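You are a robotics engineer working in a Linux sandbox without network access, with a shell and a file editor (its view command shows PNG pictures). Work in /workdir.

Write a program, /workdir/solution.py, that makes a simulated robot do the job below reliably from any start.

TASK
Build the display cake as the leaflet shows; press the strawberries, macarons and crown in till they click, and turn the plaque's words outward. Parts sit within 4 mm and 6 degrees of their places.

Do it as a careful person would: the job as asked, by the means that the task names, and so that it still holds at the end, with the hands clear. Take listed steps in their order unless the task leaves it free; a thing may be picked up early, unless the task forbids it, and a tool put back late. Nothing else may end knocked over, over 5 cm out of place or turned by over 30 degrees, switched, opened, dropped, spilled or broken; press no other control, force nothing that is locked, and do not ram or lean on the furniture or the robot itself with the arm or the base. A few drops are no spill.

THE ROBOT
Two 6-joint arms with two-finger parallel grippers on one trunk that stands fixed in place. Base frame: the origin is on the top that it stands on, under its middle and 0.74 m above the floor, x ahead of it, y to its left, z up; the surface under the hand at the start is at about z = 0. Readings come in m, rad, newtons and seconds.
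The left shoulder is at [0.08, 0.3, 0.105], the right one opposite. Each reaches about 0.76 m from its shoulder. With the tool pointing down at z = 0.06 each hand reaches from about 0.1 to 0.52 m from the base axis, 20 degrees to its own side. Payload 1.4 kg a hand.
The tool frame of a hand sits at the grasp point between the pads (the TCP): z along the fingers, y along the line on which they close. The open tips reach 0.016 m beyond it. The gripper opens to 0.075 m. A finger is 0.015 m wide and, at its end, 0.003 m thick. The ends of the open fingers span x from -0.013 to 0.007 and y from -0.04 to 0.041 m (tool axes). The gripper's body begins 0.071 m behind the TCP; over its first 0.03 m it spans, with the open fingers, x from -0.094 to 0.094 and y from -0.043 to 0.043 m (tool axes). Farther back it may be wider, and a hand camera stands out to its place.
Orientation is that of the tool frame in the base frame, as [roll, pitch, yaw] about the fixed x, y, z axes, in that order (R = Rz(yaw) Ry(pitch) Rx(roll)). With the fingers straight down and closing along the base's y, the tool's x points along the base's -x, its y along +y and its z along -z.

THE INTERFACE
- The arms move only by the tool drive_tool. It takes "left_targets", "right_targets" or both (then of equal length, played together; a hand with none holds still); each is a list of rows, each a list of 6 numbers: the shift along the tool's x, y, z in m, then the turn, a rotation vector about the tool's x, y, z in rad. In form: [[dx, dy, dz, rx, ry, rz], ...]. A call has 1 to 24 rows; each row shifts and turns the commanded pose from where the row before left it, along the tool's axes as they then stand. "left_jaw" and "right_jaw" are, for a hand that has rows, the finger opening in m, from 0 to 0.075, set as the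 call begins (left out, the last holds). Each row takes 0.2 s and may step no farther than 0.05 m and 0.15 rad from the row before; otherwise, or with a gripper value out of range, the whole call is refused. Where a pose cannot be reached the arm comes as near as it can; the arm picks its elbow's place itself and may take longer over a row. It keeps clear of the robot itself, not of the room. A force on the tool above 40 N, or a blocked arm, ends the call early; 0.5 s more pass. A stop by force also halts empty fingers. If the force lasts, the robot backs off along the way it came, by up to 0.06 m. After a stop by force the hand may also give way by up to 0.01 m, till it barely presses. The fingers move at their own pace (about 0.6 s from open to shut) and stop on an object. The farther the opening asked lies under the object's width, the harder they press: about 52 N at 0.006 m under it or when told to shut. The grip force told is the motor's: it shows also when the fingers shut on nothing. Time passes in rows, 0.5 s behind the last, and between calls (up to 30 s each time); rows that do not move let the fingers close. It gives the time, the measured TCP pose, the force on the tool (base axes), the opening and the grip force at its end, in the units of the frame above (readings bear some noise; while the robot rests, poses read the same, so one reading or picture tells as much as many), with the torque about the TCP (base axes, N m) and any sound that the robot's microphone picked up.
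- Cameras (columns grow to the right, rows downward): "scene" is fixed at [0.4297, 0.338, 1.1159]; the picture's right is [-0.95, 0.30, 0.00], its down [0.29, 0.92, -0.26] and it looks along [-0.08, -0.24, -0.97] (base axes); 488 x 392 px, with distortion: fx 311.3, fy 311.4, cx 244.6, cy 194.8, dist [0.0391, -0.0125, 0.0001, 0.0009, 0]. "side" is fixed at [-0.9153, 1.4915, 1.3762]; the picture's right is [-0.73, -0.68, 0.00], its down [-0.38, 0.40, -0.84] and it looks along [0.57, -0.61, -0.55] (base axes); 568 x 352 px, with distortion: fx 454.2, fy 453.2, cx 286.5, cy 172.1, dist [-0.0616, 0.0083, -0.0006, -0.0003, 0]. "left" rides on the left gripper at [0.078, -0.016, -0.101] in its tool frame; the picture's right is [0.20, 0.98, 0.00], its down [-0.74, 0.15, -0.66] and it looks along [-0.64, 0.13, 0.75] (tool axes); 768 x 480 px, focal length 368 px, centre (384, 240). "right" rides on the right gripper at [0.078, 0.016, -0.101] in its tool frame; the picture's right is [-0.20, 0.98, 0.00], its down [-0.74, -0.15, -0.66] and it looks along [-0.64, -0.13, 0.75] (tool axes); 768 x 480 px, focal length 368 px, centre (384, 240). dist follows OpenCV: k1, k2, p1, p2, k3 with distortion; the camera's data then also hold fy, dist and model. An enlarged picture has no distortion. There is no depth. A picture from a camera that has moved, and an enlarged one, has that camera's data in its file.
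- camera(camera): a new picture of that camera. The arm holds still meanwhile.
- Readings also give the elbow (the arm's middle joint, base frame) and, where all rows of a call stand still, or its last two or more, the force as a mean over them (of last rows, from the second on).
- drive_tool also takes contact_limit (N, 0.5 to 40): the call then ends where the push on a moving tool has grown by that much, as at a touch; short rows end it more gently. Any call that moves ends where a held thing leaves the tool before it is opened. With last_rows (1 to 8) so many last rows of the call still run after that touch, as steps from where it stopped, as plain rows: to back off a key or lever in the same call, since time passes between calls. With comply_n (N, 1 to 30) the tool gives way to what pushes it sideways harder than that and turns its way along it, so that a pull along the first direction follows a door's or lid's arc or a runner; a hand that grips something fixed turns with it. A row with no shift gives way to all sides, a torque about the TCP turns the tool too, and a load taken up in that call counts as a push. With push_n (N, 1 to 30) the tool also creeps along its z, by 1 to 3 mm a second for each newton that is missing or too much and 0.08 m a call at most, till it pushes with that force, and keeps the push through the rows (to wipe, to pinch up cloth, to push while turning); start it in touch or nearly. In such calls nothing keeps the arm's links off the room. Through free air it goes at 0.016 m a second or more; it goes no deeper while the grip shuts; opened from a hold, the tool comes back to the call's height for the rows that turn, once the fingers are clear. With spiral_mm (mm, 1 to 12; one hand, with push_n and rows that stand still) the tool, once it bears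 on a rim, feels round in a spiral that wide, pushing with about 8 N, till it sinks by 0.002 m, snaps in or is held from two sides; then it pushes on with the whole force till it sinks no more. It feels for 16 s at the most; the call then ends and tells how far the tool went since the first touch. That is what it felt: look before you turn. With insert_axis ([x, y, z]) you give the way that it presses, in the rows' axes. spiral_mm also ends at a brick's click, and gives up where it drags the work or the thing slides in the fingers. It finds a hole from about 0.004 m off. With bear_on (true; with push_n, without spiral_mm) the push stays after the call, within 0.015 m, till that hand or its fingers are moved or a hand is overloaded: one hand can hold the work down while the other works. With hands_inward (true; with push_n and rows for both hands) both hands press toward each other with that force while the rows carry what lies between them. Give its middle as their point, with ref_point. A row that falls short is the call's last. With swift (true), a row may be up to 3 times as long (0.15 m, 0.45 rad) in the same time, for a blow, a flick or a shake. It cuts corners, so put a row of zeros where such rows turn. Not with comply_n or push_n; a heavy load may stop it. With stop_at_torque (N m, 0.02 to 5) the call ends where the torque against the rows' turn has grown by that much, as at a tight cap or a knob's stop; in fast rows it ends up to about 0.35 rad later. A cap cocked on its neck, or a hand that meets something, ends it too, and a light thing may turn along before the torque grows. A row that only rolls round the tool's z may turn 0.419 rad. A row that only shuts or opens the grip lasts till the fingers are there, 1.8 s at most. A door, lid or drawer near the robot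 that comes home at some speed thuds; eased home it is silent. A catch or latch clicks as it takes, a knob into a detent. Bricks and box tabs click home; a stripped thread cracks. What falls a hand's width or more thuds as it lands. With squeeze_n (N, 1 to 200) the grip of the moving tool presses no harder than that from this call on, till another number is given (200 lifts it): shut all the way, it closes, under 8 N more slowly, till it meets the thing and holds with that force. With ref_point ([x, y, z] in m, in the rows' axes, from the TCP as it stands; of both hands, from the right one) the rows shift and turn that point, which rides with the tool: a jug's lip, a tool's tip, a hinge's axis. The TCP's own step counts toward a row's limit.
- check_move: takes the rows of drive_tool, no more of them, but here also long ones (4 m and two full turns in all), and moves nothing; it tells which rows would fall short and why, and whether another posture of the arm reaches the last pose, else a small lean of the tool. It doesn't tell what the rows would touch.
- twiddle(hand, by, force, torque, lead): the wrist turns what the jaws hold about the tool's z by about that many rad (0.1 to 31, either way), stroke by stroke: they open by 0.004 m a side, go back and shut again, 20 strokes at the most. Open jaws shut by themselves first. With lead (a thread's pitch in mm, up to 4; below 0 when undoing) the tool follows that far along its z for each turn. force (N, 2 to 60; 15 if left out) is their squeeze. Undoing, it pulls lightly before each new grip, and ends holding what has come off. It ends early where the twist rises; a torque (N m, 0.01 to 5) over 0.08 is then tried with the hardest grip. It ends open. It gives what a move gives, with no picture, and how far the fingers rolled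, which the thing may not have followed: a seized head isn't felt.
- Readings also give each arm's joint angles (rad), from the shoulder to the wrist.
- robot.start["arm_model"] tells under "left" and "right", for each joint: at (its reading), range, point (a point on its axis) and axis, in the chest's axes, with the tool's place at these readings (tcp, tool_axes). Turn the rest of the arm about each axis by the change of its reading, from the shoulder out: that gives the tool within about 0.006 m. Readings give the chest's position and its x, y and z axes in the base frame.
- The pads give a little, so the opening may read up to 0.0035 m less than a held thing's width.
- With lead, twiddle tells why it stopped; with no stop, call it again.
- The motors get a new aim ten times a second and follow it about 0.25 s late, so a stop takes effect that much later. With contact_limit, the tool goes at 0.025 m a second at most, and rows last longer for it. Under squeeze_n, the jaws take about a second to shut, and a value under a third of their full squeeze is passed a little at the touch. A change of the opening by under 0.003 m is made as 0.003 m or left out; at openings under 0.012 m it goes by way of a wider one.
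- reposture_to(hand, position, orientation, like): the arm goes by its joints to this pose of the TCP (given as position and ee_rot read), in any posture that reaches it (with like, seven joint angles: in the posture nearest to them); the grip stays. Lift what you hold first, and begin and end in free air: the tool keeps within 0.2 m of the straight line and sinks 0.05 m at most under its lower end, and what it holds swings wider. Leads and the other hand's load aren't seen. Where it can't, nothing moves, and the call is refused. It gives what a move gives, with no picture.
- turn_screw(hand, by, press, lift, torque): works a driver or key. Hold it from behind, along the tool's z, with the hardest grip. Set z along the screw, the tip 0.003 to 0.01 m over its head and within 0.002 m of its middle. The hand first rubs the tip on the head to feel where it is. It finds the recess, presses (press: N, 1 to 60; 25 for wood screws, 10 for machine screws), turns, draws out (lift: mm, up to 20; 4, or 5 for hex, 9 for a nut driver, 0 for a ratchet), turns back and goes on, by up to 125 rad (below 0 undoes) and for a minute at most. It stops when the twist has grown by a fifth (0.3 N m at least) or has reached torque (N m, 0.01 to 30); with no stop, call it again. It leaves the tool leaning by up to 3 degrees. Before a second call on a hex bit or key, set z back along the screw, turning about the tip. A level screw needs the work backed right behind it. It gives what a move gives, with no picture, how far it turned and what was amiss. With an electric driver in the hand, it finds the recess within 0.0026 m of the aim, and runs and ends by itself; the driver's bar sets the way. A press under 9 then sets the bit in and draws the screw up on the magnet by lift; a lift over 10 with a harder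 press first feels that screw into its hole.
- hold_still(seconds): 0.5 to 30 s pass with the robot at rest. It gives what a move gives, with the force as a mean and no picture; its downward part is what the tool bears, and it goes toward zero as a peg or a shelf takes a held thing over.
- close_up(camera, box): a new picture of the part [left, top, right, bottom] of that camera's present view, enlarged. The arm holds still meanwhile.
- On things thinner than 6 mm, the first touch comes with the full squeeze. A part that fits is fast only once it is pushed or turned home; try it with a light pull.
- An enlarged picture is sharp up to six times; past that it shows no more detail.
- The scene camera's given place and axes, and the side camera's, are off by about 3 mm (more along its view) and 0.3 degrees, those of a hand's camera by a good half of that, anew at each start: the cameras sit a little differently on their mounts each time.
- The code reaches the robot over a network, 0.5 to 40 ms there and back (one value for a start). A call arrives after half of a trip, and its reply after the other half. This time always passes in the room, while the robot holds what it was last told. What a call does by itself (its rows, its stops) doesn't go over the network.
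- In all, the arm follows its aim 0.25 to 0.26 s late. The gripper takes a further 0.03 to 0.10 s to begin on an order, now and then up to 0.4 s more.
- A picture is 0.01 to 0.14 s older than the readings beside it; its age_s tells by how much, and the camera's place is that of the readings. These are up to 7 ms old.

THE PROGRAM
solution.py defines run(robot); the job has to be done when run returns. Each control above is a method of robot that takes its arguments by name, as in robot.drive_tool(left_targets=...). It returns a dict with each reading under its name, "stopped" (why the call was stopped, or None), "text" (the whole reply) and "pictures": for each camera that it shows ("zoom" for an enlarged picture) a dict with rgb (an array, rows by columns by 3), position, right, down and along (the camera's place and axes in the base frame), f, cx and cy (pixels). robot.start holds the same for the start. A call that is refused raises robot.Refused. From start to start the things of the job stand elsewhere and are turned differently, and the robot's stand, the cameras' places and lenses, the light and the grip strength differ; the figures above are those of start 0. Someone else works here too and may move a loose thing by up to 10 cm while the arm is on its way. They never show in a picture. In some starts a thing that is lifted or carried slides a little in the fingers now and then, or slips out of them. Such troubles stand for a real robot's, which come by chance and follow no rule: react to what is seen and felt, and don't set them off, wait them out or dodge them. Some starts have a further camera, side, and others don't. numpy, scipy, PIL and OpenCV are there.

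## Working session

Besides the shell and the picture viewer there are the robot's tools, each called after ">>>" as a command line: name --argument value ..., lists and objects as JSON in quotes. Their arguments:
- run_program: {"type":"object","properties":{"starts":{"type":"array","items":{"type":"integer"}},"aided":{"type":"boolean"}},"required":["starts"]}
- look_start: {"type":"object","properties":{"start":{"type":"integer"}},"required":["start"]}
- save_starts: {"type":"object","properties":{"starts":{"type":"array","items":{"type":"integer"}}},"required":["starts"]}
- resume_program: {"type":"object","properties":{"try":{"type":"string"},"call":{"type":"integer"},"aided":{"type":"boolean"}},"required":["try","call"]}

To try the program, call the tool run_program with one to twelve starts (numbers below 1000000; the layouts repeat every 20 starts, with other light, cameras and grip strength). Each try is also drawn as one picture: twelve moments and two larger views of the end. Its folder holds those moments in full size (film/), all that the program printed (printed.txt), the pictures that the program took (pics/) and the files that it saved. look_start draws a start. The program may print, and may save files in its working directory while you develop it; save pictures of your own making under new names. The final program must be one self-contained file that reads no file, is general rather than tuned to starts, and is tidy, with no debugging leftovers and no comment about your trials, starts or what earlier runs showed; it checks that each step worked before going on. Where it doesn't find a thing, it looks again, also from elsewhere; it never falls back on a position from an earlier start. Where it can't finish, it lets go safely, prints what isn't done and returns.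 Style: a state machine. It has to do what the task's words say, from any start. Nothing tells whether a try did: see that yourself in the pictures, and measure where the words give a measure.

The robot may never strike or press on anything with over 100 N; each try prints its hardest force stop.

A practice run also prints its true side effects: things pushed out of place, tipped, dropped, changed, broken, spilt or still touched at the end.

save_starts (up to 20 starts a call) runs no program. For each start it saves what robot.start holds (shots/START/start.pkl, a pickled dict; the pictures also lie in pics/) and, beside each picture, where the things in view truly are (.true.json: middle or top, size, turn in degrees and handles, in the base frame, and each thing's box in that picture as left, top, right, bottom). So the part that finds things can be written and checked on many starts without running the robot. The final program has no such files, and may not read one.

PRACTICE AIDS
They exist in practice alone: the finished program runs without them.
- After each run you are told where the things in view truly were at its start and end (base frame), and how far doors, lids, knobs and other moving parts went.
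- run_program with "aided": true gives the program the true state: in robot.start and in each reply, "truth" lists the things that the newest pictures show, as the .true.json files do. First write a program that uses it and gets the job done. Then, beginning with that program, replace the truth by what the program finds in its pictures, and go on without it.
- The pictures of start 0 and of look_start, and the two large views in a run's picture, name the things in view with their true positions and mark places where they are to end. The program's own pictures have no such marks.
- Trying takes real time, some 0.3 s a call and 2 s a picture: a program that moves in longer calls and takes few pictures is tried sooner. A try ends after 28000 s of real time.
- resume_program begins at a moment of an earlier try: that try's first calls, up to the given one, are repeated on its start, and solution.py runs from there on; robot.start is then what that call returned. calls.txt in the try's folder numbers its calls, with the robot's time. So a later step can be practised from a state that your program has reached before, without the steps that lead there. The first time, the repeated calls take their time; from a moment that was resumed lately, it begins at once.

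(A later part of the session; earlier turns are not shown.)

```bash
cd /workdir && cat src/a_geometry.py src/b_shapes.py
```

```text
import contextlib
import enum
import functools
import itertools

import cv2
import numpy as np
from scipy import ndimage
from scipy.optimize import least_squares
from scipy.sparse.csgraph import dijkstra
from scipy.spatial import ConvexHull
from scipy.spatial.distance import cdist
from scipy.spatial.transform import Rotation

# ---------------------------------------------------------------- geometry

UP = np.array([0.0, 0.0, 1.0])
HANDS = ("left", "right")
SIDE = {"left": 1.0, "right": -1.0}
OTHER = {"left": "right", "right": "left"}


def rot(axis, angle):
    """Rotation matrices about a coordinate axis; angle may be an array."""
    angle = np.asarray(angle, float)
    i, j = (axis + 1) % 3, (axis + 2) % 3
    R = np.zeros(angle.shape + (3, 3))
    R[..., axis, axis] = 1
    R[..., i, i] = R[..., j, j] = np.cos(angle)
    R[..., j, i] = np.sin(angle)
    R[..., i, j] = -np.sin(angle)
    return R


def frame(R=np.eye(3), p=np.zeros(3)):
    R, p = np.asarray(R, float), np.asarray(p, float)
    T = np.zeros(np.broadcast_shapes(R.shape[:-2], p.shape[:-1]) + (4, 4))
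    T[..., :3, :3], T[..., :3, 3], T[..., 3, 3] = R, p, 1
    return T


def inverse(T):
    Rt = np.swapaxes(T[..., :3, :3], -1, -2)
    return frame(Rt, -(Rt @ T[..., :3, 3:])[..., 0])


def apply(T, points):
    """Points (n, 3) or one point, carried by one pose or by a stack of poses."""
    points = np.asarray(points, float)
    if points.ndim == 1:
        return T[..., :3, :3] @ points + T[..., :3, 3]
    return points @ np.swapaxes(T[..., :3, :3], -1, -2) + T[..., None, :3, 3]


def shifted(T, step):
    """Poses moved by a step given in base axes."""
    T = T.copy()
    T[..., :3, 3] += step
    return T


def unit(v):
    v = np.asarray(v, float)
    return v / np.maximum(np.linalg.norm(v, axis=-1, keepdims=True), 1e-12)


def turn(rotvec):
    return Rotation.from_rotvec(np.array(rotvec, float)).as_matrix()


def rotvec(R):
    return Rotation.from_matrix(R).as_rotvec()


def angle_between(a, b):
    return np.arccos(np.clip(np.sum(unit(a) * unit(b), axis=-1), -1, 1))


def swing(a, b):
    """The smallest rotation that takes direction a to direction b."""
    axis = np.cross(a, b)
    if np.linalg.norm(axis) < 1e-9:
        axis = np.cross(a, [0.6, 0.8, 0.01])
    return turn(unit(axis) * angle_between(a, b))


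def axis_frame(position, axis):
    return frame(swing(UP, axis), position)


def nudged(T, x):
    """A pose shifted by x[:3] and turned about its own origin by x[3:], both in outer axes."""
    return frame(turn(x[3:6]) @ T[:3, :3], T[:3, 3] + x[:3])


def difference(A, B):
    """The six numbers that nudge pose B onto pose A."""
    return np.r_[A[:3, 3] - B[:3, 3], rotvec(A[:3, :3] @ B[:3, :3].T)]


def yaw_of(T):
    return np.arctan2(T[1, 0], T[0, 0])


def ring(radius, count, start=0.0, z=0.0):
    a = start + 2 * np.pi * np.arange(count) / count
    return np.c_[radius * np.cos(a), radius * np.sin(a), np.full(count, z)]


def around(point, radius):
    return point + radius * unit(list(itertools.product((-1, 0, 1), repeat=3)))


# ---------------------------------------------------------------- kinematics
# Joint vectors are (yaw, shoulder, elbow, wrist pitch, wrist yaw, roll), alike for both arms.

UPPER_ARM, FOREARM, WRIST_LINK = 0.264, np.array([0.245, 0.0, 0.06]), 0.074
WRIST_IN_TOOL = np.array([-0.044, 0.0, -0.1663])
TOOL_AT_ZERO = np.array([[0.0, 0, 1], [0, 1, 0], [-1, 0, 0]])
JOINT_LOW = np.array([-2.2, -1.535, 0.035, -1.535, -1.535, -2.059])
JOINT_HIGH = np.array([2.2, 2.059, 3.054, 1.535, 1.535, 2.059])


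def arm_base(hand):
    return np.array([0.06, 0.3 * SIDE[hand], 0.105])


def link_frames(hand, q):
    """Frames of the upper arm, the forearm, the wrist link and the tool."""
    q = np.asarray(q, float)
    yaw = rot(2, q[..., 0])
    upper = frame(yaw @ rot(1, q[..., 1]), arm_base(hand) + yaw @ [0.02, 0, 0])
    fore = frame(yaw @ rot(1, q[..., 1] + q[..., 2] - np.pi / 2), apply(upper, [0, 0, UPPER_ARM]))
    wrist = frame(fore[..., :3, :3] @ rot(1, q[..., 3]), apply(fore, FOREARM))
    R = wrist[..., :3, :3] @ rot(2, q[..., 4]) @ rot(0, q[..., 5]) @ TOOL_AT_ZERO
    return upper, fore, wrist, frame(R, apply(wrist, [WRIST_LINK, 0, 0]) - R @ WRIST_IN_TOOL)


def forward(hand, q):
    return link_frames(hand, q)[3]


def joints_for(hand, T):
    """Joint vectors for tool poses; NaN where the pose is out of reach."""
    R = T[..., :3, :3]
    w = T[..., :3, 3] + R @ WRIST_IN_TOOL - arm_base(hand)
    yaw = np.arctan2(w[..., 1], w[..., 0])
    M = rot(2, -yaw) @ R @ TOOL_AT_ZERO.T
    pitch = np.arctan2(-M[..., 2, 0], M[..., 0, 0])
    r = np.hypot(w[..., 0], w[..., 1]) - 0.02 - WRIST_LINK * np.cos(pitch)
    z = w[..., 2] + WRIST_LINK * np.sin(pitch)
    chord = np.linalg.norm(FOREARM)
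    c = (r * r + z * z - UPPER_ARM ** 2 - chord ** 2) / (2 * UPPER_ARM * chord)
    bend = np.arccos(np.where(np.abs(c) < 1, c, np.nan))
    shoulder = np.arctan2(r, z) - np.arctan2(chord * np.sin(bend), UPPER_ARM + chord * np.cos(bend))
    elbow = bend + np.arctan2(FOREARM[2], FOREARM[0])
    return np.stack([yaw, shoulder, elbow, pitch - shoulder - elbow + np.pi / 2,
                     np.arcsin(np.clip(M[..., 1, 0], -1, 1)), np.arctan2(-M[..., 1, 2], M[..., 1, 1])], -1)


def joint_room(q):
    """The least distance (rad) from a joint's end, a stretched elbow or the wrist's singularity."""
    room = np.minimum(q - JOINT_LOW, JOINT_HIGH - q)
    room[..., 2] = np.minimum(room[..., 2], q[..., 2] - 0.5)
    room[..., 4] -= 0.2
    return np.nan_to_num(room.min(-1), nan=-1.0)


def read_joints(reply, hand):
    j, s = reply[hand + "_joint angles"], SIDE[hand]
    return np.array([-s * j[0], j[1], j[3], j[4], s * (j[5] - np.pi / 2), -s * j[6]])


def read_tool(reply, hand):
    return frame(Rotation.from_euler("xyz", reply[hand + "_ee_rot"]).as_matrix(), reply[hand + "_position"])


# ---------------------------------------------------------------- the robot's shape, as spheres

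# Along the finger: z, least x, most x, thickness.
FINGER_OUTLINE = np.array([[15.5, -5, 7, 3], [0, -17, 7, 5], [-10, -25, 7, 7], [-20, -34, 7, 11], [-30, -44, 7, 15],
                           [-40, -56, 7, 20], [-50, -76, 8, 25], [-56, -95, 8, 28], [-71, -95, 8, 28]]) / 1000


def finger_spheres():
    """Spheres (x, y, z, radius) filling one finger whose pad is the plane y = 0."""
    spheres = []
    for z in np.array([14, 11, 7.5, 3.5, -1, -6, -12, -19, -27, -36, -46, -60]) / 1000:
        low, high, thick = (np.interp(-z, -FINGER_OUTLINE[:, 0], FINGER_OUTLINE[:, k]) for k in (1, 2, 3))
        r = thick / 2
        count = int(np.clip(np.ceil((high - low - thick) / max(1.3 * thick, 0.005)) + 1, 3, 5))
        spheres += [(x, r, z, r * 1.1) for x in np.linspace(low + r, high - r, count)]
    return np.array(spheres)


FINGER = finger_spheres()
PALM = np.array([(x, y, -0.078, 0.016) for x in (-0.081, -0.056, -0.031, -0.005) for y in (-0.03, 0, 0.03)]
                + [(-0.044, 0, z, 0.033) for z in (-0.103, -0.135, -0.166)] + [(-0.078, 0, -0.098, 0.02)])


def hand_spheres(hand, opening):
    y = -0.016 * SIDE[hand]
    stalk = [(x, y * (x + 0.044) / 0.129, -0.122 + 0.11 * x, 0.009) for x in (-0.005, 0.012, 0.029, 0.046, 0.063)]
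    finger = FINGER + [0, opening / 2, 0, 0]
    return np.vstack([finger, finger * [1, -1, 1, 1], PALM, stalk, [(0.085, 1.1 * y, -0.11, 0.019)]])


LINK_SPHERES = (np.array([(0, 0, z, r) for z, r in ((0.09, 0.04), (0.15, 0.04), (0.21, 0.045), (0.264, 0.052))]),
                np.array([(x, 0, 0.06, r) for x, r in ((0.02, 0.048), (0.08, 0.04), (0.135, 0.036), (0.19, 0.036),
                                                      (0.245, 0.042))]),
                np.array([(0.03, 0, 0.035, 0.035), (0.074, 0, 0.05, 0.042)]))


def arm_spheres(hand, q, opening, load=None):
    """Centres (..., n, 3) and radii of the hand, its load and, last, the links."""
    frames = link_frames(hand, q)
    carried = hand_spheres(hand, opening) if load is None else np.vstack([hand_spheres(hand, opening), load])
    groups = [(frames[3], carried)] + list(zip(frames, LINK_SPHERES))
    return (np.concatenate([apply(T, s[:, :3]) for T, s in groups], -2),
            np.concatenate([s[:, 3] for _, s in groups]))


# ---------------------------------------------------------------- shapes of the things
# A shape is a list of convex pieces, each of one colour. Dimensions are in millimetres here.

COLOURS = WHITE, RED, GREEN, BLUE, PINK, BROWN, GOLD, SPONGE, PLYWOOD, TABLE, DARK, UNKNOWN = range(12)


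class Shape:
    """Convex pieces, with what is needed to cast rays at them and to trace their outlines."""

    def __init__(self, pieces, spacing=0.0015):
        self.pieces, edges = [], []
        for index, (points, colour) in enumerate(pieces):
            points = np.asarray(points, float) / 1000
            hull = ConvexHull(points)
            planes = hull.equations[np.unique(hull.equations.round(6), axis=0, return_index=True)[1]]
            centre = points.mean(0)
            self.pieces.append((points, planes, centre, np.linalg.norm(points - centre, axis=1).max(), colour))
            face, corner = np.nonzero(hull.neighbors > np.arange(len(hull.simplices))[:, None])
            n1, n2 = hull.equations[face, :3], hull.equations[hull.neighbors[face, corner], :3]
            a, b = (points[hull.simplices[face, (corner + k) % 3]] for k in (1, 2))
            for i in np.nonzero(np.sum(n1 * n2, 1) < 1 - 1e-7)[0]:
                count = int(np.ceil(np.linalg.norm(b[i] - a[i]) / spacing))
                step = (b[i] - a[i]) / count
                edges += [np.r_[a[i] + (k + 0.5) * step, step, n1[i], n2[i], index] for k in range(count)]
        edges = np.array(edges)
        self.edge_at, self.edge_step, self.edge_n1, self.edge_n2 = (edges[:, k:k + 3] for k in (0, 3, 6, 9))
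        self.edge_piece = edges[:, 12].astype(int)
        self.edge_sharp = np.sum(self.edge_n1 * self.edge_n2, 1) < 0.68
        self.colours = np.array([piece[4] for piece in self.pieces])
        self.piece_centres = np.array([piece[2] for piece in self.pieces])
        self.points = np.vstack([piece[0] for piece in self.pieces])
        self.centre = (self.points.min(0) + self.points.max(0)) / 2
        self.radius = np.linalg.norm(self.points - self.centre, axis=1).max()

    def cast(self, origin, directions):
        """For unit rays in the shape's frame: the distance to the first piece met, and its index."""
        nearest, which = np.full(len(directions), np.inf), np.full(len(directions), -1)
        for index, (_, planes, centre, radius, _) in enumerate(self.pieces):
            offset = centre - origin
            rays = np.nonzero((directions @ offset) ** 2 > offset @ offset - radius ** 2)[0]
            if not len(rays):
                continue
            slope = directions[rays] @ planes[:, :3].T
            t = -(planes[:, :3] @ origin + planes[:, 3]) / np.where(np.abs(slope) < 1e-9, 1e-9, slope)
            enter, leave = np.where(slope < 0, t, -np.inf).max(1), np.where(slope >= 0, t, np.inf).min(1)
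            hit = (enter < leave) & (enter > 0) & (enter < nearest[rays])
            nearest[rays[hit]], which[rays[hit]] = enter[hit], index
        return nearest, which


def lathe(profile, sides=24, at=(0, 0)):
    """Corner points of a solid of revolution, from (radius, z) pairs."""
    grow = np.pi / sides / np.sin(np.pi / sides)
    return np.vstack([ring(r * grow, sides, 0, z) for r, z in profile]) + [at[0], at[1], 0]


def drum(radius, low, high, sides=24, at=(0, 0)):
    return lathe([(radius, low), (radius, high)], sides, at)


def prism(radius, sides, start, low, high, at=(0, 0)):
    return np.vstack([ring(radius, sides, start, z) for z in (low, high)]) + [at[0], at[1], 0]


def block(x, y, z):
    return np.array([(a, b, c) for a in x for b in y for c in z], float)


def rosette(radius, low, high, colour, at=(0, 0)):
    return [(prism(radius, 4, start, low, high, at), colour) for start in (0, np.pi / 4)]


def hole(radius, z, at=(0, 0)):
    return drum(radius, z - 0.5, z + 0.02, 16, at), DARK


def layers(radius, z):
    """A round cake: sponge, cream, jam, cream, sponge and icing, between the heights z."""
    pieces = [(drum(radius - 0.8, z[k], z[k + 1], 56), colour) for k, colour in enumerate((SPONGE, WHITE, RED, WHITE, SPONGE))]
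    return pieces + [(lathe([(radius, z[5]), (radius, z[6] - 1.5), (radius - 1.5, z[6])], 56), WHITE)]


CAKE_TOP, ROSETTE_TOP, SOCKET_TOP, HOLDER_TOP, HOLDER_X = 66.0, 78.0, 76.0, 17.0, -142.4
CHOCOLATE_ROSETTES, CREAM_ROSETTES, GOLD_SOCKETS = ring(77, 4), ring(77, 4, np.pi / 4), ring(36, 4, np.pi / 4)


def cake_shape():
    """The cake's frame stands on the table under its middle, with x pointing away from the plaque's holder."""
    pieces = [(block((-160, 110), (-120, 120), (0, 8)), GOLD),
              (block((HOLDER_X - 8, HOLDER_X + 8), (-32.8, 32.8), (8, HOLDER_TOP)), WHITE)]
    pieces += layers(100, (8, 24.5, 30, 32, 37.5, 54.5, CAKE_TOP))
    for at in CHOCOLATE_ROSETTES:
        pieces += rosette(14.2, CAKE_TOP, ROSETTE_TOP, BROWN, at)
    for at in CREAM_ROSETTES:
        pieces += rosette(14.2, CAKE_TOP, ROSETTE_TOP, WHITE, at)
    for at in GOLD_SOCKETS:
        pieces.append((drum(10.5, CAKE_TOP, SOCKET_TOP, 24, at), GOLD))
    return Shape(pieces, 0.003)


CAKE = cake_shape()


# The station's frame lies on the table between the two parts boards, with x towards the leaflet.
BOARD_TOP, RACK_TOP, PLAQUE_RACK = 10.0, 20.0, (-105, 340)
BOARDS = [block((-166, 114), (160 * s, 420 * s), (0, BOARD_TOP)) for s in (1, -1)]
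LEAFLET = np.vstack([block((x, x + 2), (99, 521), (z,)) for x, z in ((138, 1), (287, 266))])
CANDLE_BOSSES = [(-140, -395.5), (-100, -348.5), (-45, -395.5), (-5, -348.5)]
BOSSES = ([((68.5, 194 + 64 * k), 9, 20) for k in range(4)] + [((-11.5, 197 + 62 * k), 9, 20) for k in range(4)]
          + [((-106, 220), 9, 20)] + [((78.5, -197 - 62 * k), 11, 19) for k in range(4)]
          + [(at, 10, 22) for at in CANDLE_BOSSES])  # place, radius, top
STATION = Shape([(block((-400, 333), (-528, 528), (-20, 0)), TABLE), (LEAFLET, WHITE)] + [(b, PLYWOOD) for b in BOARDS], 0.03)


def racks_shape():
    pieces = [piece for at, radius, top in BOSSES
              for piece in ((drum(radius, BOARD_TOP, top, 16, at), PLYWOOD), hole(radius - 4.5, top, at))]
    x, y = PLAQUE_RACK
    return Shape(pieces + [(block((x + 4 * s, x + 8 * s), (y - 20, y + 20), (BOARD_TOP, RACK_TOP)), PLYWOOD) for s in (1, -1)], 0.01)


RACKS = racks_shape()

TIER_TOP, KNOB_TOP, PINK_TOP, PINK_ROSETTES = 52.5, 81.0, 64.5, ring(36, 4, np.pi / 4)


def tier_pieces():
    pieces = [(drum(8, 0, 9, 12, at), GOLD) for at in GOLD_SOCKETS] + [(drum(56, 9, 12, 48), GOLD)]
    pieces += layers(50.3, (12, 23, 26.5, 28.5, 32, 43, TIER_TOP))
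    pieces += rosette(13.9, TIER_TOP, KNOB_TOP, WHITE) + [hole(3.2, KNOB_TOP)]
    return pieces + [(drum(8.1, TIER_TOP, PINK_TOP, 12, at), PINK) for at in PINK_ROSETTES]


def peg(radius, length):
    return lathe([(0.65 * radius, -length), (radius, 0.4 * radius - length), (radius, 0)], 16), WHITE


def pillar_pieces():
    lower = [peg(5, 8), (drum(9, 0, 4), WHITE)]
    return lower + [(drum(7.4, 4, 51, 16), WHITE)] + [(p * [1, 1, -1] + [0, 0, 55], c) for p, c in lower]


def macaron_pieces():
    shell = lathe([(12.3, 0), (18, 3), (19, 8)], 32)
    return [peg(3, 9), (shell, GREEN), (drum(17, 8, 13, 32), WHITE), (shell * [1, 1, -1] + [0, 0, 21], GREEN)]


def crown_pieces():
    corners = [(16.2, 0, 23.2), (16.2, 0, 14.5), (15.4, -1, 13.3), (15.4, 1, 13.3)] + [(12.6, side, 10.5) for side in (-1, 0, 1)]
    spike = np.vstack([ring(r - wall, 1, side * np.pi / 8, z) for wall in (0, 0.8) for r, side, z in corners])
    return [peg(3, 9), (drum(12.6, 0, 10.5), GOLD)] + [(spike @ R, GOLD) for R in rot(2, np.arange(8) * np.pi / 4)]


def plaque_pieces():
    halves = [3, 28, 20] - 0.7 * (1 - np.eye(3))
    return [(np.vstack([block((-x, x), (-y, y), (20 - z, 20 + z)) for x, y, z in halves]), BROWN)]


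class Kind:
    """A sort of part. Its frame has z along its axis and the origin on the face that it is seated on.

    drums: (radius, low, high) of the cylinders that enclose it.
    grips: (z, width, turn about its axis in degrees) of the ways in which the fingers may pinch it.
    rests: the tilts, in degrees, at which it can lie or stand by itself.
    entry: how deep it goes into its seat. period: the turn that leaves it fitting its seat, 0 for any.
    spins: the turns about its axis, in degrees, that tell apart how a part that fits in any turn can look.
    """

    def __init__(self, name, pieces, colour, drums, grips, rests, entry, count=4, period=0.0, spins=(0,), reversible=False,
                 clicks=False):
        self.name, self.shape, self.colour, self.count = name, Shape(pieces), colour, count
        self.drums, self.rests, self.entry = np.array(drums) / 1000, np.radians(rests), entry / 1000
        self.grips = np.array(grips) * [0.001, 0.001, np.pi / 180]
        self.period, self.spins, self.reversible, self.clicks = period, frame(rot(2, np.radians(spins))), reversible, clicks
        self.low, self.high = self.shape.points[:, 2].min(), self.shape.points[:, 2].max()


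STRAWBERRY = Kind("strawberry", [peg(3, 9), (lathe([(9, 0), (13.5, 3), (15, 10), (13.8, 18), (9.7, 27.6), (4, 34)], 32), RED)],
                  RED, [(3, -9, 0), (15, 0, 18), (13, 18, 26), (9, 26, 34)], [(10, 30, 0)], (0, 90, 106), 9, clicks=True)
MACARON = Kind("macaron", macaron_pieces(), GREEN, [(3, -9, 0), (19, 0, 21)], [(10.5, 38, 0)], (0, 38, 90, 157, 180), 9,
               clicks=True)
PILLAR = Kind("pillar", pillar_pieces(), WHITE, [(5, -8, 63), (7.5, 0, 55), (9, 0, 4), (9, 51, 55)],
              [(24, 15, 0), (32, 15, 0), (53, 18, 0)], (0, 88), 8, reversible=True)
TIER = Kind("tier", tier_pieces(), PINK, [(56, 0, 12), (50, 12, TIER_TOP), (13.5, TIER_TOP, KNOB_TOP)],
            [(70, 27, 22.5), (70, 27, 67.5)], (0,), 8, count=1, period=np.pi / 2)
CROWN = Kind("crown", crown_pieces(), GOLD, [(3, -9, 0), (13, 0, 11), (15.5, 11, 23)], [(14, 31, 0)], (0, 48, 87, 180), 9,
             count=1, spins=(0, 15, 30), clicks=True)
CANDLE = Kind("candle", [(lathe([(2.8, 0), (4, 1.8), (4, 54), (2, 57)], 24), BLUE), (drum(0.6, 57, 62, 6), WHITE)],
              BLUE, [(4, 0, 58)], [(12, 8, 0), (32, 8, 0), (40, 8, 0), (48, 8, 0)], (0, 90), 12)
PLAQUE = Kind("plaque", plaque_pieces(), BROWN, [(28, 0, 40)],
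              [(28, 6, 90), (28, 6, 270), (10, 6, 90), (10, 6, 270), (28, 56, 0), (28, 56, 180)], (0, -25, 25, 90), 9,
              count=1, period=np.pi)
KINDS = (STRAWBERRY, MACARON, PILLAR, TIER, CROWN, CANDLE, PLAQUE)

# The seats in the cake's frame, in the order of the leaflet's steps. The plaque's words are on its -x face.
TIER_FOOT = SOCKET_TOP + 55
SEATS = ([(STRAWBERRY, x, y, ROSETTE_TOP) for x, y, _ in CREAM_ROSETTES]
         + [(MACARON, x, y, ROSETTE_TOP) for x, y, _ in CHOCOLATE_ROSETTES]
         + [(PILLAR, x, y, SOCKET_TOP) for x, y, _ in GOLD_SOCKETS]
         + [(TIER, 0, 0, TIER_FOOT), (CROWN, 0, 0, TIER_FOOT + KNOB_TOP)]
         + [(CANDLE, x, y, TIER_FOOT + PINK_TOP - 12) for x, y, _ in PINK_ROSETTES]
         + [(PLAQUE, HOLDER_X, 0, 8)])


def finger_shape():
    pieces = []
    for rows in (FINGER_OUTLINE[:4], FINGER_OUTLINE[3:6], FINGER_OUTLINE[5:7], FINGER_OUTLINE[6:]):
        pieces.append((np.vstack([block((low, high), (0, thick), (z,)) for z, low, high, thick in rows * 1000]), DARK))
    return pieces


FINGER_SHAPES = (Shape(finger_shape(), 0.003), Shape([(p * [1, -1, 1], c) for p, c in finger_shape()], 0.003))
PALM_SHAPE = Shape([(block((-95, 9), (-66, 66), (-90, -64)), DARK), (drum(30, -200, -90, 12, (-44, 0)), DARK)], 0.02)


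def hand_bodies(tool, opening):
    """The hand as (shape, pose) pairs."""
    return [(shape, tool @ frame(p=[0, sign * (opening / 2 + 0.0015), 0])) for shape, sign in zip(FINGER_SHAPES, (1, -1))] + [
        (PALM_SHAPE, tool)]
```

```bash
cd /workdir && cat src/c_vision.py
```

```text
# ---------------------------------------------------------------- pictures

# Typical looks: colour, weight, then the mean and the spread of
# (log red/green, log blue/green, log brightness), all relative to white icing.
LOOKS = [
    (WHITE, 1.0, (0.0, 0.01, 0.0), (0.03, 0.035, 0.22)),
    (WHITE, 0.4, (0.04, -0.05, -0.4), (0.05, 0.07, 0.3)),
    (RED, 1.0, (1.05, -0.05, -0.85), (0.33, 0.11, 0.32)),
    (RED, 0.5, (1.15, -0.3, -1.25), (0.3, 0.17, 0.3)),
    (RED, 0.5, (1.2, 0.0, -1.9), (0.4, 0.15, 0.4)),
    (GREEN, 1.0, (-0.14, -0.52, -0.45), (0.055, 0.11, 0.32)),
    (GREEN, 0.6, (-0.08, -0.6, -1.3), (0.05, 0.14, 0.35)),
    (BLUE, 1.0, (-0.22, 0.25, -0.38), (0.09, 0.08, 0.27)),
    (PINK, 1.0, (0.52, 0.22, -0.45), (0.14, 0.07, 0.3)),
    (BROWN, 1.0, (0.29, -0.17, -1.25), (0.08, 0.08, 0.25)),
    (BROWN, 0.4, (0.35, -0.45, -1.75), (0.07, 0.17, 0.3)),
    (GOLD, 1.0, (0.19, -0.76, -0.6), (0.055, 0.11, 0.35)),
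    (GOLD, 0.7, (0.26, -0.92, -0.95), (0.08, 0.22, 0.45)),
    (GOLD, 0.4, (0.45, -1.6, -1.2), (0.1, 0.35, 0.4)),
    (SPONGE, 0.7, (0.18, -0.5, -0.35), (0.045, 0.055, 0.25)),
    (PLYWOOD, 1.5, (0.12, -0.22, -0.28), (0.03, 0.045, 0.25)),
    (TABLE, 1.5, (0.2, -0.29, -0.35), (0.035, 0.05, 0.25)),
    (DARK, 1.0, (0.02, 0.02, -1.15), (0.055, 0.07, 0.35)),
    (DARK, 0.5, (0.12, -0.15, -1.9), (0.12, 0.2, 0.4)),
    (UNKNOWN, 1.0, (0.0, 0.0, -0.8), (0.6, 0.6, 0.9)),
]


def colour_features(rgb, white):
    c = rgb / np.float32(white)
    c = np.log(np.where(rgb > 248, c.max(-1, keepdims=True), c) + np.float32(0.05))  # a clipped channel is the brightest
    return np.stack([c[..., 0] - c[..., 1], c[..., 2] - c[..., 1], c.mean(-1)], -1)


def colour_odds(rgb, white):
    """For each pixel, how probable each colour is."""
    features = colour_features(rgb, white)
    odds = np.full(features.shape[:-1] + (len(COLOURS),), 1e-12, np.float32)
    for colour, weight, mean, spread in LOOKS:
        z = (features - np.float32(mean)) / np.float32(spread)
        odds[..., colour] += weight / np.prod(spread) * np.exp(-0.5 * np.einsum("...k,...k", z, z))
    return odds / odds.sum(-1, keepdims=True)


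def guess_white(rgb):
    pixels = np.reshape(rgb, (-1, 3))[::5].astype(float)
    return 0.95 * np.median(pixels[pixels.min(1) >= np.percentile(pixels.min(1), 96)], 0)


def icing_white(view, cake):
    """The colour of the cake's icing in a view, allowing for clipped pixels; None if too little of it shows."""
    points = apply(cake, np.vstack([ring(r, 40, z=CAKE_TOP) for r in (8, 15, 53, 57, 95)]) / 1000)
    pixels = view.project(points[~view.hidden(points, [(CAKE, cake)])])
    if len(pixels) < 25:
        return None
    rgb = sample(view.rgb, pixels[None])[0] + 1
    rgb = rgb[rgb[:, 2] >= np.percentile(rgb[:, 2], 15)]
    unclipped = rgb[rgb.max(1) <= max(245, np.percentile(rgb.max(1), 10))]
    return np.median(unclipped / unclipped[:, 2:], 0) * np.median(rgb[:, 2])


def camera_pose(picture):
    axes = np.c_[picture["right"], picture["down"], picture["along"]]
    u, _, vt = np.linalg.svd(axes)
    return frame(u @ vt, picture["position"])


def sample(image, pixels):
    """Bilinear values of an image at an (n, m, 2) array of pixels."""
    pixels = np.asarray(pixels, np.float32)
    return cv2.remap(image, pixels[..., 0], pixels[..., 1], cv2.INTER_LINEAR, borderMode=cv2.BORDER_REPLICATE)


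class View:
    """A picture and the pose of its camera.

    screens are the bodies of the camera's own hand; covered marks the pixels that other arms may hide.
    """

    def __init__(self, picture, pose, white, screens=(), covered=None):
        self.rgb = np.asarray(picture["rgb"], np.float32)
        self.f, self.centre = picture["f"], np.array([picture["cx"], picture["cy"]]) - 0.5
        self.size = np.array(self.rgb.shape[1::-1])
        self.pose, self.white = pose, white
        self.covered = np.zeros(self.rgb.shape[:2], np.uint8) if covered is None else covered
        self._screens = [(shape, inverse(pose) @ T) for shape, T in screens]
        self._odds = None

    @property
    def screens(self):
        return [(shape, self.pose @ T) for shape, T in self._screens]

    @property
    def eye(self):
        return self.pose[:3, 3]

    @property
    def odds(self):
        if self._odds is None:
            self._odds = colour_odds(cv2.GaussianBlur(self.rgb, (0, 0), 0.6), self.white)
        return self._odds

    def depth(self, points):
        return (points - self.eye) @ self.pose[:3, 2]

    def cover(self, centres, radii):
        """Mark the pixels that spheres hide."""
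        for pixel, depth, radius in zip(self.project(centres), self.depth(centres), radii):
            if depth > radius:
                cv2.circle(self.covered, tuple(int(k) for k in np.clip(pixel, -1e5, 1e5)), int(self.f * radius / depth), 1, -1)

    def window(self, point, radius, count):
        """The picture within a radius (m) round a point, resampled to count pixels across."""
        scale = count * self.depth(point) / (2 * radius * self.f)
        corner = self.project(point) - count / 2 / scale
        warp = np.c_[scale * np.eye(2), -scale * corner]
        rgb = cv2.GaussianBlur(self.rgb, (0, 0), 0.3 / scale) if scale < 0.7 else self.rgb
        cx, cy = (self.centre - corner) * scale + 0.5
        picture = dict(rgb=cv2.warpAffine(rgb, warp, (count, count), borderMode=cv2.BORDER_REPLICATE), f=self.f * scale, cx=cx, cy=cy)
        covered = cv2.warpAffine(self.covered, warp, (count, count), flags=cv2.INTER_NEAREST, borderValue=1)
        return View(picture, self.pose, self.white, self.screens, covered)

    def project(self, points):
        local = (points - self.eye) @ self.pose[:3, :3]
        return local[..., :2] / np.maximum(local[..., 2:], 1e-3) * self.f + self.centre

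    def rays(self, pixels):
        xy = (np.asarray(pixels, float) - self.centre) / self.f
        return unit(np.concatenate([xy, np.ones_like(xy[..., :1])], -1)) @ self.pose[:3, :3].T

    def on_level(self, pixels, z):
        rays = self.rays(pixels)
        return self.eye + rays * (z - self.eye[2]) / np.minimum(rays[..., 2:], -1e-3)

    def shows(self, pixels, margin=0):
        inside = np.all((pixels >= margin) & (pixels <= self.size - 1 - margin), -1)
        u, v = (np.clip(pixels[..., k], 0, self.size[k] - 1).astype(int) for k in (0, 1))
        return inside & (self.covered[v, u] == 0)

    def paint(self, bodies):
        """The colour that each pixel would have if it showed the bodies, which are listed from back to front."""
        image = np.full(self.rgb.shape[:2], UNKNOWN, np.uint8)
        for shape, T in bodies:
            local = inverse(self.pose) @ T
            eye = apply(inverse(T), self.eye)
            order = np.abs(shape.piece_centres[:, 2] - eye[2]) + 0.01 * np.linalg.norm(shape.piece_centres - eye, axis=1)
            for index in np.argsort(-order):
                points = apply(local, shape.pieces[index][0])
                front, back = points[points[:, 2] > 0.02], points[points[:, 2] <= 0.02]
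                if len(front) and len(back):
                    share = (front[:, None, 2:] - 0.02) / (front[:, None, 2:] - back[:, 2:])
                    front = np.vstack([front, (front[:, None] + share * (back - front[:, None])).reshape(-1, 3)])
                if len(front):
                    pixels = np.clip(front[:, :2] / front[:, 2:] * self.f + self.centre, -3e4, 3e4)
                    hull = cv2.convexHull(np.rint(pixels * 16).astype(np.int32))
                    cv2.fillConvexPoly(image, hull, int(shape.colours[index]), cv2.LINE_8, 4)
        return image

    def first_hits(self, rays, bodies):
        """For each ray the body, piece and colour that it meets first (-1, -1, UNKNOWN for none), and how far."""
        nearest = np.full(len(rays), np.inf)
        body, piece, colour = np.full(len(rays), -1), np.full(len(rays), -1), np.full(len(rays), UNKNOWN)
        for index, (shape, T) in enumerate(bodies):
            offset = apply(T, shape.centre) - self.eye
            near = np.nonzero((rays @ offset) ** 2 > offset @ offset - shape.radius ** 2)[0]
            if not len(near):
                continue
            t, which = shape.cast(apply(inverse(T), self.eye), rays[near] @ T[:3, :3])
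            won = t < nearest[near]
            hit = near[won]
            nearest[hit], body[hit], piece[hit], colour[hit] = t[won], index, which[won], shape.colours[which[won]]
        return body, piece, colour, nearest

    def hidden(self, points, bodies=()):
        """Whether points lie outside the picture, or behind the robot or the bodies."""
        return ~self.shows(self.project(points)) | screened(self.eye, points, list(bodies) + self.screens)


def screened(eye, points, bodies):
    """Whether bodies stand between an eye and each of some points."""
    rays, distance = unit(points - eye), np.linalg.norm(points - eye, axis=1)
    return np.any([shape.cast(apply(inverse(T), eye), rays @ T[:3, :3])[0] < distance - 0.001 for shape, T in bodies], 0)


def outline(view, shape, pose, others=(), creases=False, most=500):
    """Visible edges of a shape: points in its frame, normals in the picture, and the colours inside and outside.

    With creases, edges that have the same colour on both sides are included.
    """
    to_eye = apply(inverse(pose), view.eye) - shape.edge_at
    facing = np.array([np.sum(normal * unit(to_eye), 1) for normal in (shape.edge_n1, shape.edge_n2)])
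    edge = np.nonzero((facing[0] * facing[1] < 0) | (creases & shape.edge_sharp & (facing.min(0) > 0.15)))[0]
    edge = edge[view.shows(view.project(apply(pose, shape.edge_at[edge])), 4)]
    across = np.cross(shape.edge_step[edge], to_eye[edge])
    length = view.f * np.linalg.norm(across, axis=1) / np.sum(to_eye[edge] ** 2, 1)
    pitch = max(length.sum() / most, 2.0)
    chosen = np.diff(np.floor(np.cumsum(length) / pitch), prepend=0) > 0
    edge, across = edge[chosen], unit(across[chosen])
    across *= np.where(np.sum(across * (shape.edge_n1[edge] + shape.edge_n2[edge]), 1) < 0, -1, 1)[:, None]
    across, rays = across @ pose[:3, :3].T, unit(-to_eye[edge]) @ pose[:3, :3].T
    probes = unit(np.vstack([rays + across * k / view.f for k in (-0.7, 1.5, -3.0, 4.0)]))
    bodies = [(shape, pose)] + list(others) + view.screens
    body, piece, colour, depth = (a.reshape(4, -1) for a in view.first_hits(probes, bodies))
    nearer = np.linalg.norm(to_eye[edge], axis=1) - depth
    keep = (body[0] == 0) & (piece[0] == shape.edge_piece[edge]) & ~((body[1:] > 0) & (nearer[1:] > 0.003)).any(0)
    folded = (facing.min(0)[edge] > 0) & (body[1] == 0) & (piece[1] == piece[0])
    keep &= (colour[0] != colour[1]) | (creases & (folded | (nearer[1] < -0.004)))
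    normals = unit((across @ view.pose[:3, :3])[:, :2])
    return shape.edge_at[edge][keep], normals[keep], colour[0][keep], colour[1][keep]


def step_sizes(values, at, span):
    """Along axis 1: the mean of span values before each index in at, less the mean of span values after it."""
    total = np.concatenate([np.zeros_like(values[:, :1]), np.cumsum(values, 1)], 1)
    return (total[:, at] - total[:, at - span] - total[:, at + span + 1] + total[:, at + 1]) / span


def find_edges(view, pixels, normals, inside, outside, reach):
    """Along each normal, the offset of the best edge, and its strength: up to 1 with the right colours, else 0.5."""
    if not len(pixels):
        return np.zeros(0), np.zeros(0)
    step = max(0.5, reach / 16)
    half, span = int(round(reach / step)), max(int(round(2.5 / step)), 2)
    along = np.arange(-half - span, half + span + 1) * step
    line = pixels[:, None] + along[:, None] * normals[:, None]
    tangent = normals[:, None, ::-1] * [1, -1]
    rgb = sum(sample(view.rgb, line + k * tangent) for k in (-1, 0, 1)) / 3
    odds = colour_odds(rgb, view.white)
    rows, at = np.arange(len(pixels)), np.arange(span, span + 2 * half + 1)
    inner, outer = odds[rows, :, inside], odds[rows, :, outside] * (outside != UNKNOWN)[:, None]
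    drop = np.clip(step_sizes(inner - 0.5 * outer, at, span), -0.5, 1) * (inside != outside)[:, None]
    jump = np.linalg.norm(step_sizes(rgb, at, span), axis=-1)
    score = 0.6 * drop * np.minimum(jump / 15, 1) + 0.5 * jump ** 2 / (jump ** 2 + 18 ** 2) * (jump + 60) / (jump + 90)
    best = np.argmax(score * (1 - 0.35 * (along[at] / reach) ** 2), 1)
    window = at[best][:, None] + np.arange(-span, span + 1)
    colours = rgb[rows[:, None], window]
    slope = np.maximum(np.einsum("nkc,nc->nk", np.diff(colours, axis=1), colours[:, -1] - colours[:, 0]), 0) ** 2 + 1e-9
    return np.sum(slope * (along[window][:, 1:] - step / 2), 1) / slope.sum(1), np.clip(score[rows, best], 0, 1)


class Fit:
    """A pose found in pictures, with its information matrix and the share of the outline that was seen there."""

    def __init__(self, pose, information, share, count):
        self.pose, self.information, self.share, self.count = pose, information, share, count


def fit_pose(views, shape, pose, others=(), reaches=(8, 4, 2.5), prior=None, spread=(0.02,) * 3 + (0.3,) * 3,
             creases=False):
    """Move a pose till the shape's outline lies on the colour edges of the views.

    The pose is drawn to prior (or to where it began) within spread: six deviations, or a weight matrix.
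    """
    prior = pose if prior is None else prior
    stiffness = np.diag(1 / np.square(spread)) if np.ndim(spread) == 1 else spread
    information, share, count = np.zeros((6, 6)), 0.0, 0
    for reach in reaches:
        matches = []
        for view in views:
            points, normals, inside, outside = outline(view, shape, pose, others, creases and reach < 5)
            pixels = view.project(apply(pose, points))
            offset, strength = find_edges(view, pixels, normals, inside, outside, reach)
            matches.append((view, points, normals, pixels + offset[:, None] * normals, strength, np.where(inside == outside, 0.25, 1)))
        count = sum(len(match[1]) for match in matches)
        if count < 8:
            return Fit(pose, np.zeros((6, 6)), 0.0, count)
        for scale in np.geomspace(reach / 2, max(reach / 5, 0.6), 4):
            information, gradient, seen = np.zeros((6, 6)), np.zeros(6), 0.0
            for view, points, normals, found, strength, due in matches:
                world = apply(pose, points)
                pixels = view.project(world)
                error = np.sum((found - pixels) * normals, 1)
                depth = view.depth(world)
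                pull = np.c_[normals * view.f, -np.sum(normals * (pixels - view.centre), 1)] / depth[:, None]
                pull = pull @ view.pose[:3, :3].T
                J = np.c_[pull, np.cross(world - pose[:3, 3], pull)]
                weight = np.where(strength > 0.08, strength, 0) / (1 + (error / scale) ** 2) ** 2 / (1 + scale ** 2)
                information += J.T @ (J * weight[:, None])
                gradient += J.T @ (weight * error)
                seen += np.sum(due * np.minimum(strength / (0.1 + 0.2 * due), 1) * (np.abs(error) < 1.2))
            pose = nudged(pose, np.linalg.solve(information + stiffness, gradient + stiffness @ difference(prior, pose)))
            share = seen / sum(match[-1].sum() for match in matches)
    return Fit(pose, information, share, count)


def best_shift(view, shape, pose, others=(), reach=60, rolls=(0.0,)):
    """Swing a pose about the camera, by up to reach pixels, to where its colours agree best with the picture."""
    corners = view.project(apply(pose, shape.points))
    low, high = np.maximum(corners.min(0), -reach), np.minimum(corners.max(0), view.size + reach)
    if np.any(high - low < 4):
        return pose
    pitch = max(np.sqrt(np.prod(high - low) / 6000), 1.0)
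    pixels = np.stack(np.meshgrid(*(np.arange(a, b, pitch) for a, b in zip(low, high))), -1).reshape(-1, 2)
    body, _, colour, _ = view.first_hits(view.rays(pixels), [(shape, pose)] + list(others))
    groups = [np.nonzero((body == 0) & (colour == c))[0] for c in set(shape.colours) - {DARK}]
    groups = [g[::max(len(g) // 100, 1)] for g in groups if len(g) > 5]
    if not groups:
        return pose
    weight = np.concatenate([np.full(len(g), min(1, len(g) / 40) / len(g)) for g in groups])
    pixels, colour = pixels[np.concatenate(groups)], colour[np.concatenate(groups)]
    step = max(reach / 15, 1.0)
    odds = ndimage.uniform_filter(view.odds, (int(step) | 1, int(step) | 1, 1))
    shifts = np.stack(np.meshgrid(*[np.arange(-15, 16) * step] * 2), -1).reshape(-1, 2)
    middle, best = pixels.mean(0), (-np.inf, None, None)
    for roll in rolls:
        moved = np.rint(middle + (pixels - middle) @ rot(2, roll)[:2, :2].T + shifts[:, None]).astype(int)
        u, v = np.clip(moved[..., 0], 0, view.size[0] - 1), np.clip(moved[..., 1], 0, view.size[1] - 1)
        score = np.where(view.shows(moved), odds[v, u, colour] + 0.2 * odds[v, u, DARK], 0.2) @ weight
        if score.max() > best[0]:
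            best = (score.max(), shifts[score.argmax()], roll)
    before, after = view.rays(middle), view.rays(middle + best[1])
    R = turn(after * best[2]) @ swing(before, after)
    return frame(R, view.eye - R @ view.eye) @ pose


def edge_grain(view, blur):
    """The direction across the edge at each pixel, as a complex number of twice that angle and of size up to 1."""
    level = cv2.GaussianBlur(np.log(view.rgb + 25), (0, 0), blur)
    slope = blur * (cv2.Sobel(level, -1, 1, 0, scale=1 / 8) + 1j * cv2.Sobel(level, -1, 0, 1, scale=1 / 8))
    return np.sum(slope ** 2, -1) / (np.sum(np.abs(slope) ** 2, -1) + 0.0013) * (view.covered == 0)


class Evidence:
    """What a view says for (+1) or against (-1) a part at each pixel, given the known bodies."""

    def __init__(self, view, ground, bodies):
        self.view, self.bodies = view, bodies
        bodies = sorted(bodies, key=lambda body: -np.linalg.norm(apply(body[1], body[0].centre) - view.eye))
        self.expected, standing = view.paint(ground + bodies), view.paint(bodies)
        screened = cv2.dilate(np.uint8(view.paint(view.screens) != UNKNOWN), np.ones((3, 3))) > 0
        agrees = np.take_along_axis(view.odds, standing[..., None], -1)[..., 0] * (standing != UNKNOWN)
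        self.least = np.where(screened, -0.1, -1 + 0.7 * np.maximum(agrees, view.odds[..., DARK])).astype(np.float32)
        self._maps = {}

    def of(self, colour):
        if colour not in self._maps:
            explained = cv2.dilate(np.uint8(self.expected == colour), np.ones((5, 5))) > 0
            marked = self.view.odds[..., WHITE] if colour in (BROWN, BLUE) else 0  # lettering and stripes
            votes = np.clip(2 * self.view.odds[..., colour] + marked - 1, self.least, np.where(explained, 0.1, 1))
            self._maps[colour] = np.float32(votes * (self.view.covered == 0))
        return self._maps[colour]

    def grain(self):
        return ndimage.gaussian_filter(edge_grain(self.view, 0.8), 0.8)

    def colours(self, kind, pose, reach=0):
        """For each shift by up to reach pixels, the votes within a part less those just outside it; and its area."""
        image = self.view.paint([(kind.shape, pose)])
        inside = np.uint8(image != UNKNOWN)
        near, far = (cv2.dilate(inside, cv2.getStructuringElement(cv2.MORPH_ELLIPSE, (k, k))) for k in (3, 9))
        x, y, width, height = cv2.boundingRect(far)
        scores, area = np.zeros((2 * reach + 1,) * 2), max(int(inside.sum()), 1)
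        terms = [(self.of(colour), image == colour, 1 if colour == kind.colour else 1.5) for colour in set(np.unique(image)) - {UNKNOWN, DARK}]
        terms += [(np.maximum(self.of(kind.colour), 0), far > near, -area / max(np.sum(far > near), 1))] * bool(width)
        for votes, mask, weight in terms:
            scores += weight * cv2.matchTemplate(np.pad(votes, reach)[y:y + height + 2 * reach, x:x + width + 2 * reach],
                                                 np.float32(mask[y:y + height, x:x + width]), cv2.TM_CCORR)
        return scores, area

    def edges(self, kind, pose, reach):
        """How well the picture's edges run along a part's outline, for each shift by up to reach pixels."""
        points, normals, _, _ = outline(self.view, kind.shape, pose, self.bodies, True, 120)
        u, v = np.rint(self.view.project(apply(pose, points))).astype(int).T
        windows = np.lib.stride_tricks.sliding_window_view(np.pad(self.grain, reach), (2 * reach + 1,) * 2)
        return np.tensordot((normals @ [1, -1j]) ** 2, windows[v, u], 1).real / (len(points) + 20)


def resting_poses(kind, place, level, tilts):
    """Every way, in coarse steps, in which a part can rest at some tilts on a level, with its middle over a place."""
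    poses = []
    for tilt in tilts:
        if kind.period:
            turns = np.arange(0, kind.period, 0.17)
        else:
            turns = np.linspace(0, 2 * np.pi, max(int(round(22 * np.sin(tilt))), 1), endpoint=False)
        for R in rot(2, turns) @ rot(1, tilt):
            lift = level - (kind.shape.points @ R[2]).min()
            poses.append(frame(R, np.r_[place[:2] - (R @ kind.shape.centre)[:2], lift]))
    return poses


def turned(kind, a, b):
    """The angle between two poses of a part, leaving out turns about the axis of a round one."""
    return np.linalg.norm(difference(a, b)[3:]) if kind.period else angle_between(a[:3, 2], b[:3, 2])


class Sighting:
    """A part's pose as seen in a view, with the shares of its outline and of its area that the view bears out."""

    def __init__(self, pose=None, share=0.0, quality=0.0):
        self.pose, self.share, self.quality = pose, share, quality

    def __bool__(self):
        return bool(self.quality > (-0.1 if self.share < 0.85 else -0.4) and self.share + min(self.quality, 0.6) / 2 > 0.72)

    @property
    def rank(self):
        return self.share * (1 + 1.3 * self.quality)

    @property
    def distinct(self):
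        """Whether it is good enough for a part that wasn't expected there."""
        return self.quality > (0.3 if self.share < 0.8 else 0.1) and self.share + min(self.quality, 0.6) > 0.85


def peg_shown(view, kind, pose, bodies):
    """How far a view bears out (+1) or belies (-1) the edges of a peg that should show in front of its part."""
    points, normals, inside, outside = outline(view, kind.shape, pose, bodies)
    due = (points[:, 2] < -0.002) & (inside == WHITE) & (outside == kind.colour)
    _, strength = find_edges(view, view.project(apply(pose, points[due])), normals[due], inside[due], outside[due], 3)
    return np.sum(np.sign(strength - 0.5)) / (due.sum() + 8)


def upturned(kind, pose):
    """The poses in which a part looks nearly the same although it is upside down."""
    return [pose @ frame(rot(0, np.pi), kind.high * UP)] * (kind is MACARON)


def recognise(view, kind, poses, ground, bodies, spread, level=True, expected=None):
    """The best of several poses after fitting its outline; each may shift, level or across the view, within spread.

    The expected pose, where there is one, wins unless another is clearly better; the more so if that is turned far from it.
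    """
    poses = [pose @ spin for pose in poses for spin in kind.spins]
    middle, reach = np.mean([apply(pose, kind.shape.centre) for pose in poses], 0), 1.7 * max(spread[:3])
    radius = 1.25 * kind.shape.radius + reach
    if view.depth(middle) < radius / 2:
        return Sighting()
    pitch = min(kind.shape.radius / 32, 0.001)
    evidence, steps = Evidence(view.window(middle, radius, int(2 * radius / pitch)), ground, bodies), int(reach / pitch)
    shifts = np.stack(np.meshgrid(*[np.arange(-steps, steps + 1)] * 2), -1).reshape(-1, 2)
    colours = [evidence.colours(kind, pose, steps) for pose in poses]
    usual_area, coarse = np.mean([area for _, area in colours]), []
    for pose, (votes, _) in zip(poses, colours):
        centre = apply(pose, kind.shape.centre)
        pixels = evidence.view.project(centre) + shifts
        moves = (evidence.view.on_level(pixels, centre[2]) if level
                 else view.eye + evidence.view.rays(pixels) * np.linalg.norm(centre - view.eye)) - centre
        scores = (votes / usual_area + 1.5 * evidence.edges(kind, pose, steps)).ravel() - 0.03 * np.sum((moves / spread[:3]) ** 2, 1)
        coarse.append((scores.max(), shifted(pose, moves[scores.argmax()]), pose))
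    coarse.sort(key=lambda entry: -entry[0])
    detail = max(2 / pitch, 20 / kind.drums[:, 0].max())
    fine = view.window(middle, radius, int(2 * radius * min(view.f / view.depth(middle), detail)))
    pixel, starts = fine.f / evidence.view.f, []
    for score, pose, prior in coarse:
        new_tilt = level and all(abs(pose[2, 2] - other[2, 2]) > 0.05 for other, _, _ in starts)
        if score >= coarse[0][0] - 0.4 and (len(starts) < 4 or new_tilt) and all(
                turned(kind, pose, other) > 0.25 or np.linalg.norm((pose - other)[:3, 3]) > 0.008 for other, _, _ in starts):
            starts.append((pose, prior, max(3 * pixel, 4)))
    if expected is not None:
        starts.append((expected, min(poses, key=lambda pose: turned(kind, pose, expected)), max(2 * pixel, 4)))
    ranked = []
    for pose, prior, first_reach in starts:
        reaches = [*np.geomspace(first_reach, 2.5, int(2 * np.log(first_reach)) + 1), 2.5]
        favour = 0 if expected is None else 0.03 * (pose is expected) - 0.2 * (angle_between(pose[:3, 2], expected[:3, 2]) > 2)
        weights = np.diag(1 / np.array(spread))
        if not kind.period:
            weights[3:, 3:] -= 0.9 * weights[3:, 3:] @ np.outer(pose[:3, 2], pose[:3, 2])
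        fit = fit_pose([fine], kind.shape, pose, bodies, reaches, prior, weights.T @ weights, pixel > 1.2)
        votes, area = evidence.colours(kind, fit.pose)
        rank = fit.share * (1 + 1.3 * votes.max() / usual_area) + favour + 0.5 * peg_shown(fine, kind, fit.pose, bodies)
        ranked.append((rank, Sighting(fit.pose, fit.share, votes.max() / area)))
    return max(ranked, key=lambda entry: entry[0])[1]


def values_at(view, image, points, unseen, *channel):
    """The values of an image where a view shows some points."""
    pixels = view.project(points)
    u, v = (np.clip(np.rint(pixels[..., k]), 0, view.size[k] - 1).astype(int) for k in (0, 1))
    return np.where(view.shows(pixels), image[(v, u, *channel)], unseen)


def best_level_pose(poses, score):
    return poses[np.argmax(np.concatenate([score(batch) for batch in np.array_split(poses, len(poses) // 2000 + 1)]))]


def cake_score(view, near):
    """A function that tells how well the cake's colours agree with a view, for poses about one that is near."""
    corners = view.project(apply(near, CAKE.points))
    rays = view.rays(np.stack(np.meshgrid(*np.linspace(corners.min(0), corners.max(0), 45).T), -1).reshape(-1, 2))
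    _, _, colour, depth = view.first_hits(rays, [(CAKE, near)])
    groups = [np.nonzero(colour == c)[0] for c in set(CAKE.colours)]
    groups = [g[::len(g) // 60 + 1] for g in groups if len(g) > 12]
    weight, chosen = np.concatenate([np.full(len(g), 1 / len(g)) for g in groups]), np.concatenate(groups)
    points = apply(inverse(near), view.eye + rays[chosen] * depth[chosen, None])
    return lambda poses: values_at(view, view.odds, apply(poses, points), 0.35, colour[chosen]) @ weight


def station_score(view, near, blur):
    """A function that tells how well a view, blurred by so many metres, shows the station's edges and holes at poses."""
    scale = view.f / view.depth(near[:3, 3])
    view = View(dict(rgb=cv2.resize(view.rgb, None, fx=2, fy=2), f=2 * view.f, cx=2 * view.centre[0] + 1, cy=2 * view.centre[1] + 1),
                view.pose, view.white, covered=cv2.resize(view.covered, None, fx=2, fy=2))
    grain = ndimage.gaussian_filter(edge_grain(view, 1.6), 2 * scale * blur)
    level = np.log(view.rgb.mean(-1) + 10)
    darkness = np.minimum(ndimage.gaussian_filter(level, 0.012 * scale) - ndimage.gaussian_filter(level, 0.006 * scale), 0.3)
    edges = np.abs(STATION.edge_n1[:, 2] + STATION.edge_n2[:, 2] - 0.9) < 0.6
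    points = STATION.edge_at[edges]
    along = unit(view.project(apply(near, points + 0.1 * STATION.edge_step[edges])) - view.project(apply(near, points)))
    holes = np.array([(*at, top) for at, _, top in BOSSES if at not in CANDLE_BOSSES]) / 1000
    return lambda poses: (-(values_at(view, grain, apply(poses, points), 0) @ (along @ [1, -1j]) ** 2).real
                          + 0.02 / blur * values_at(view, darkness, apply(poses, holes), 0).sum(1))


def level_poses(x, y, yaw):
    x, y, yaw = (a.ravel() for a in np.meshgrid(x, y, yaw))
    return frame(rot(2, yaw), np.c_[x, y, 0 * x])
```

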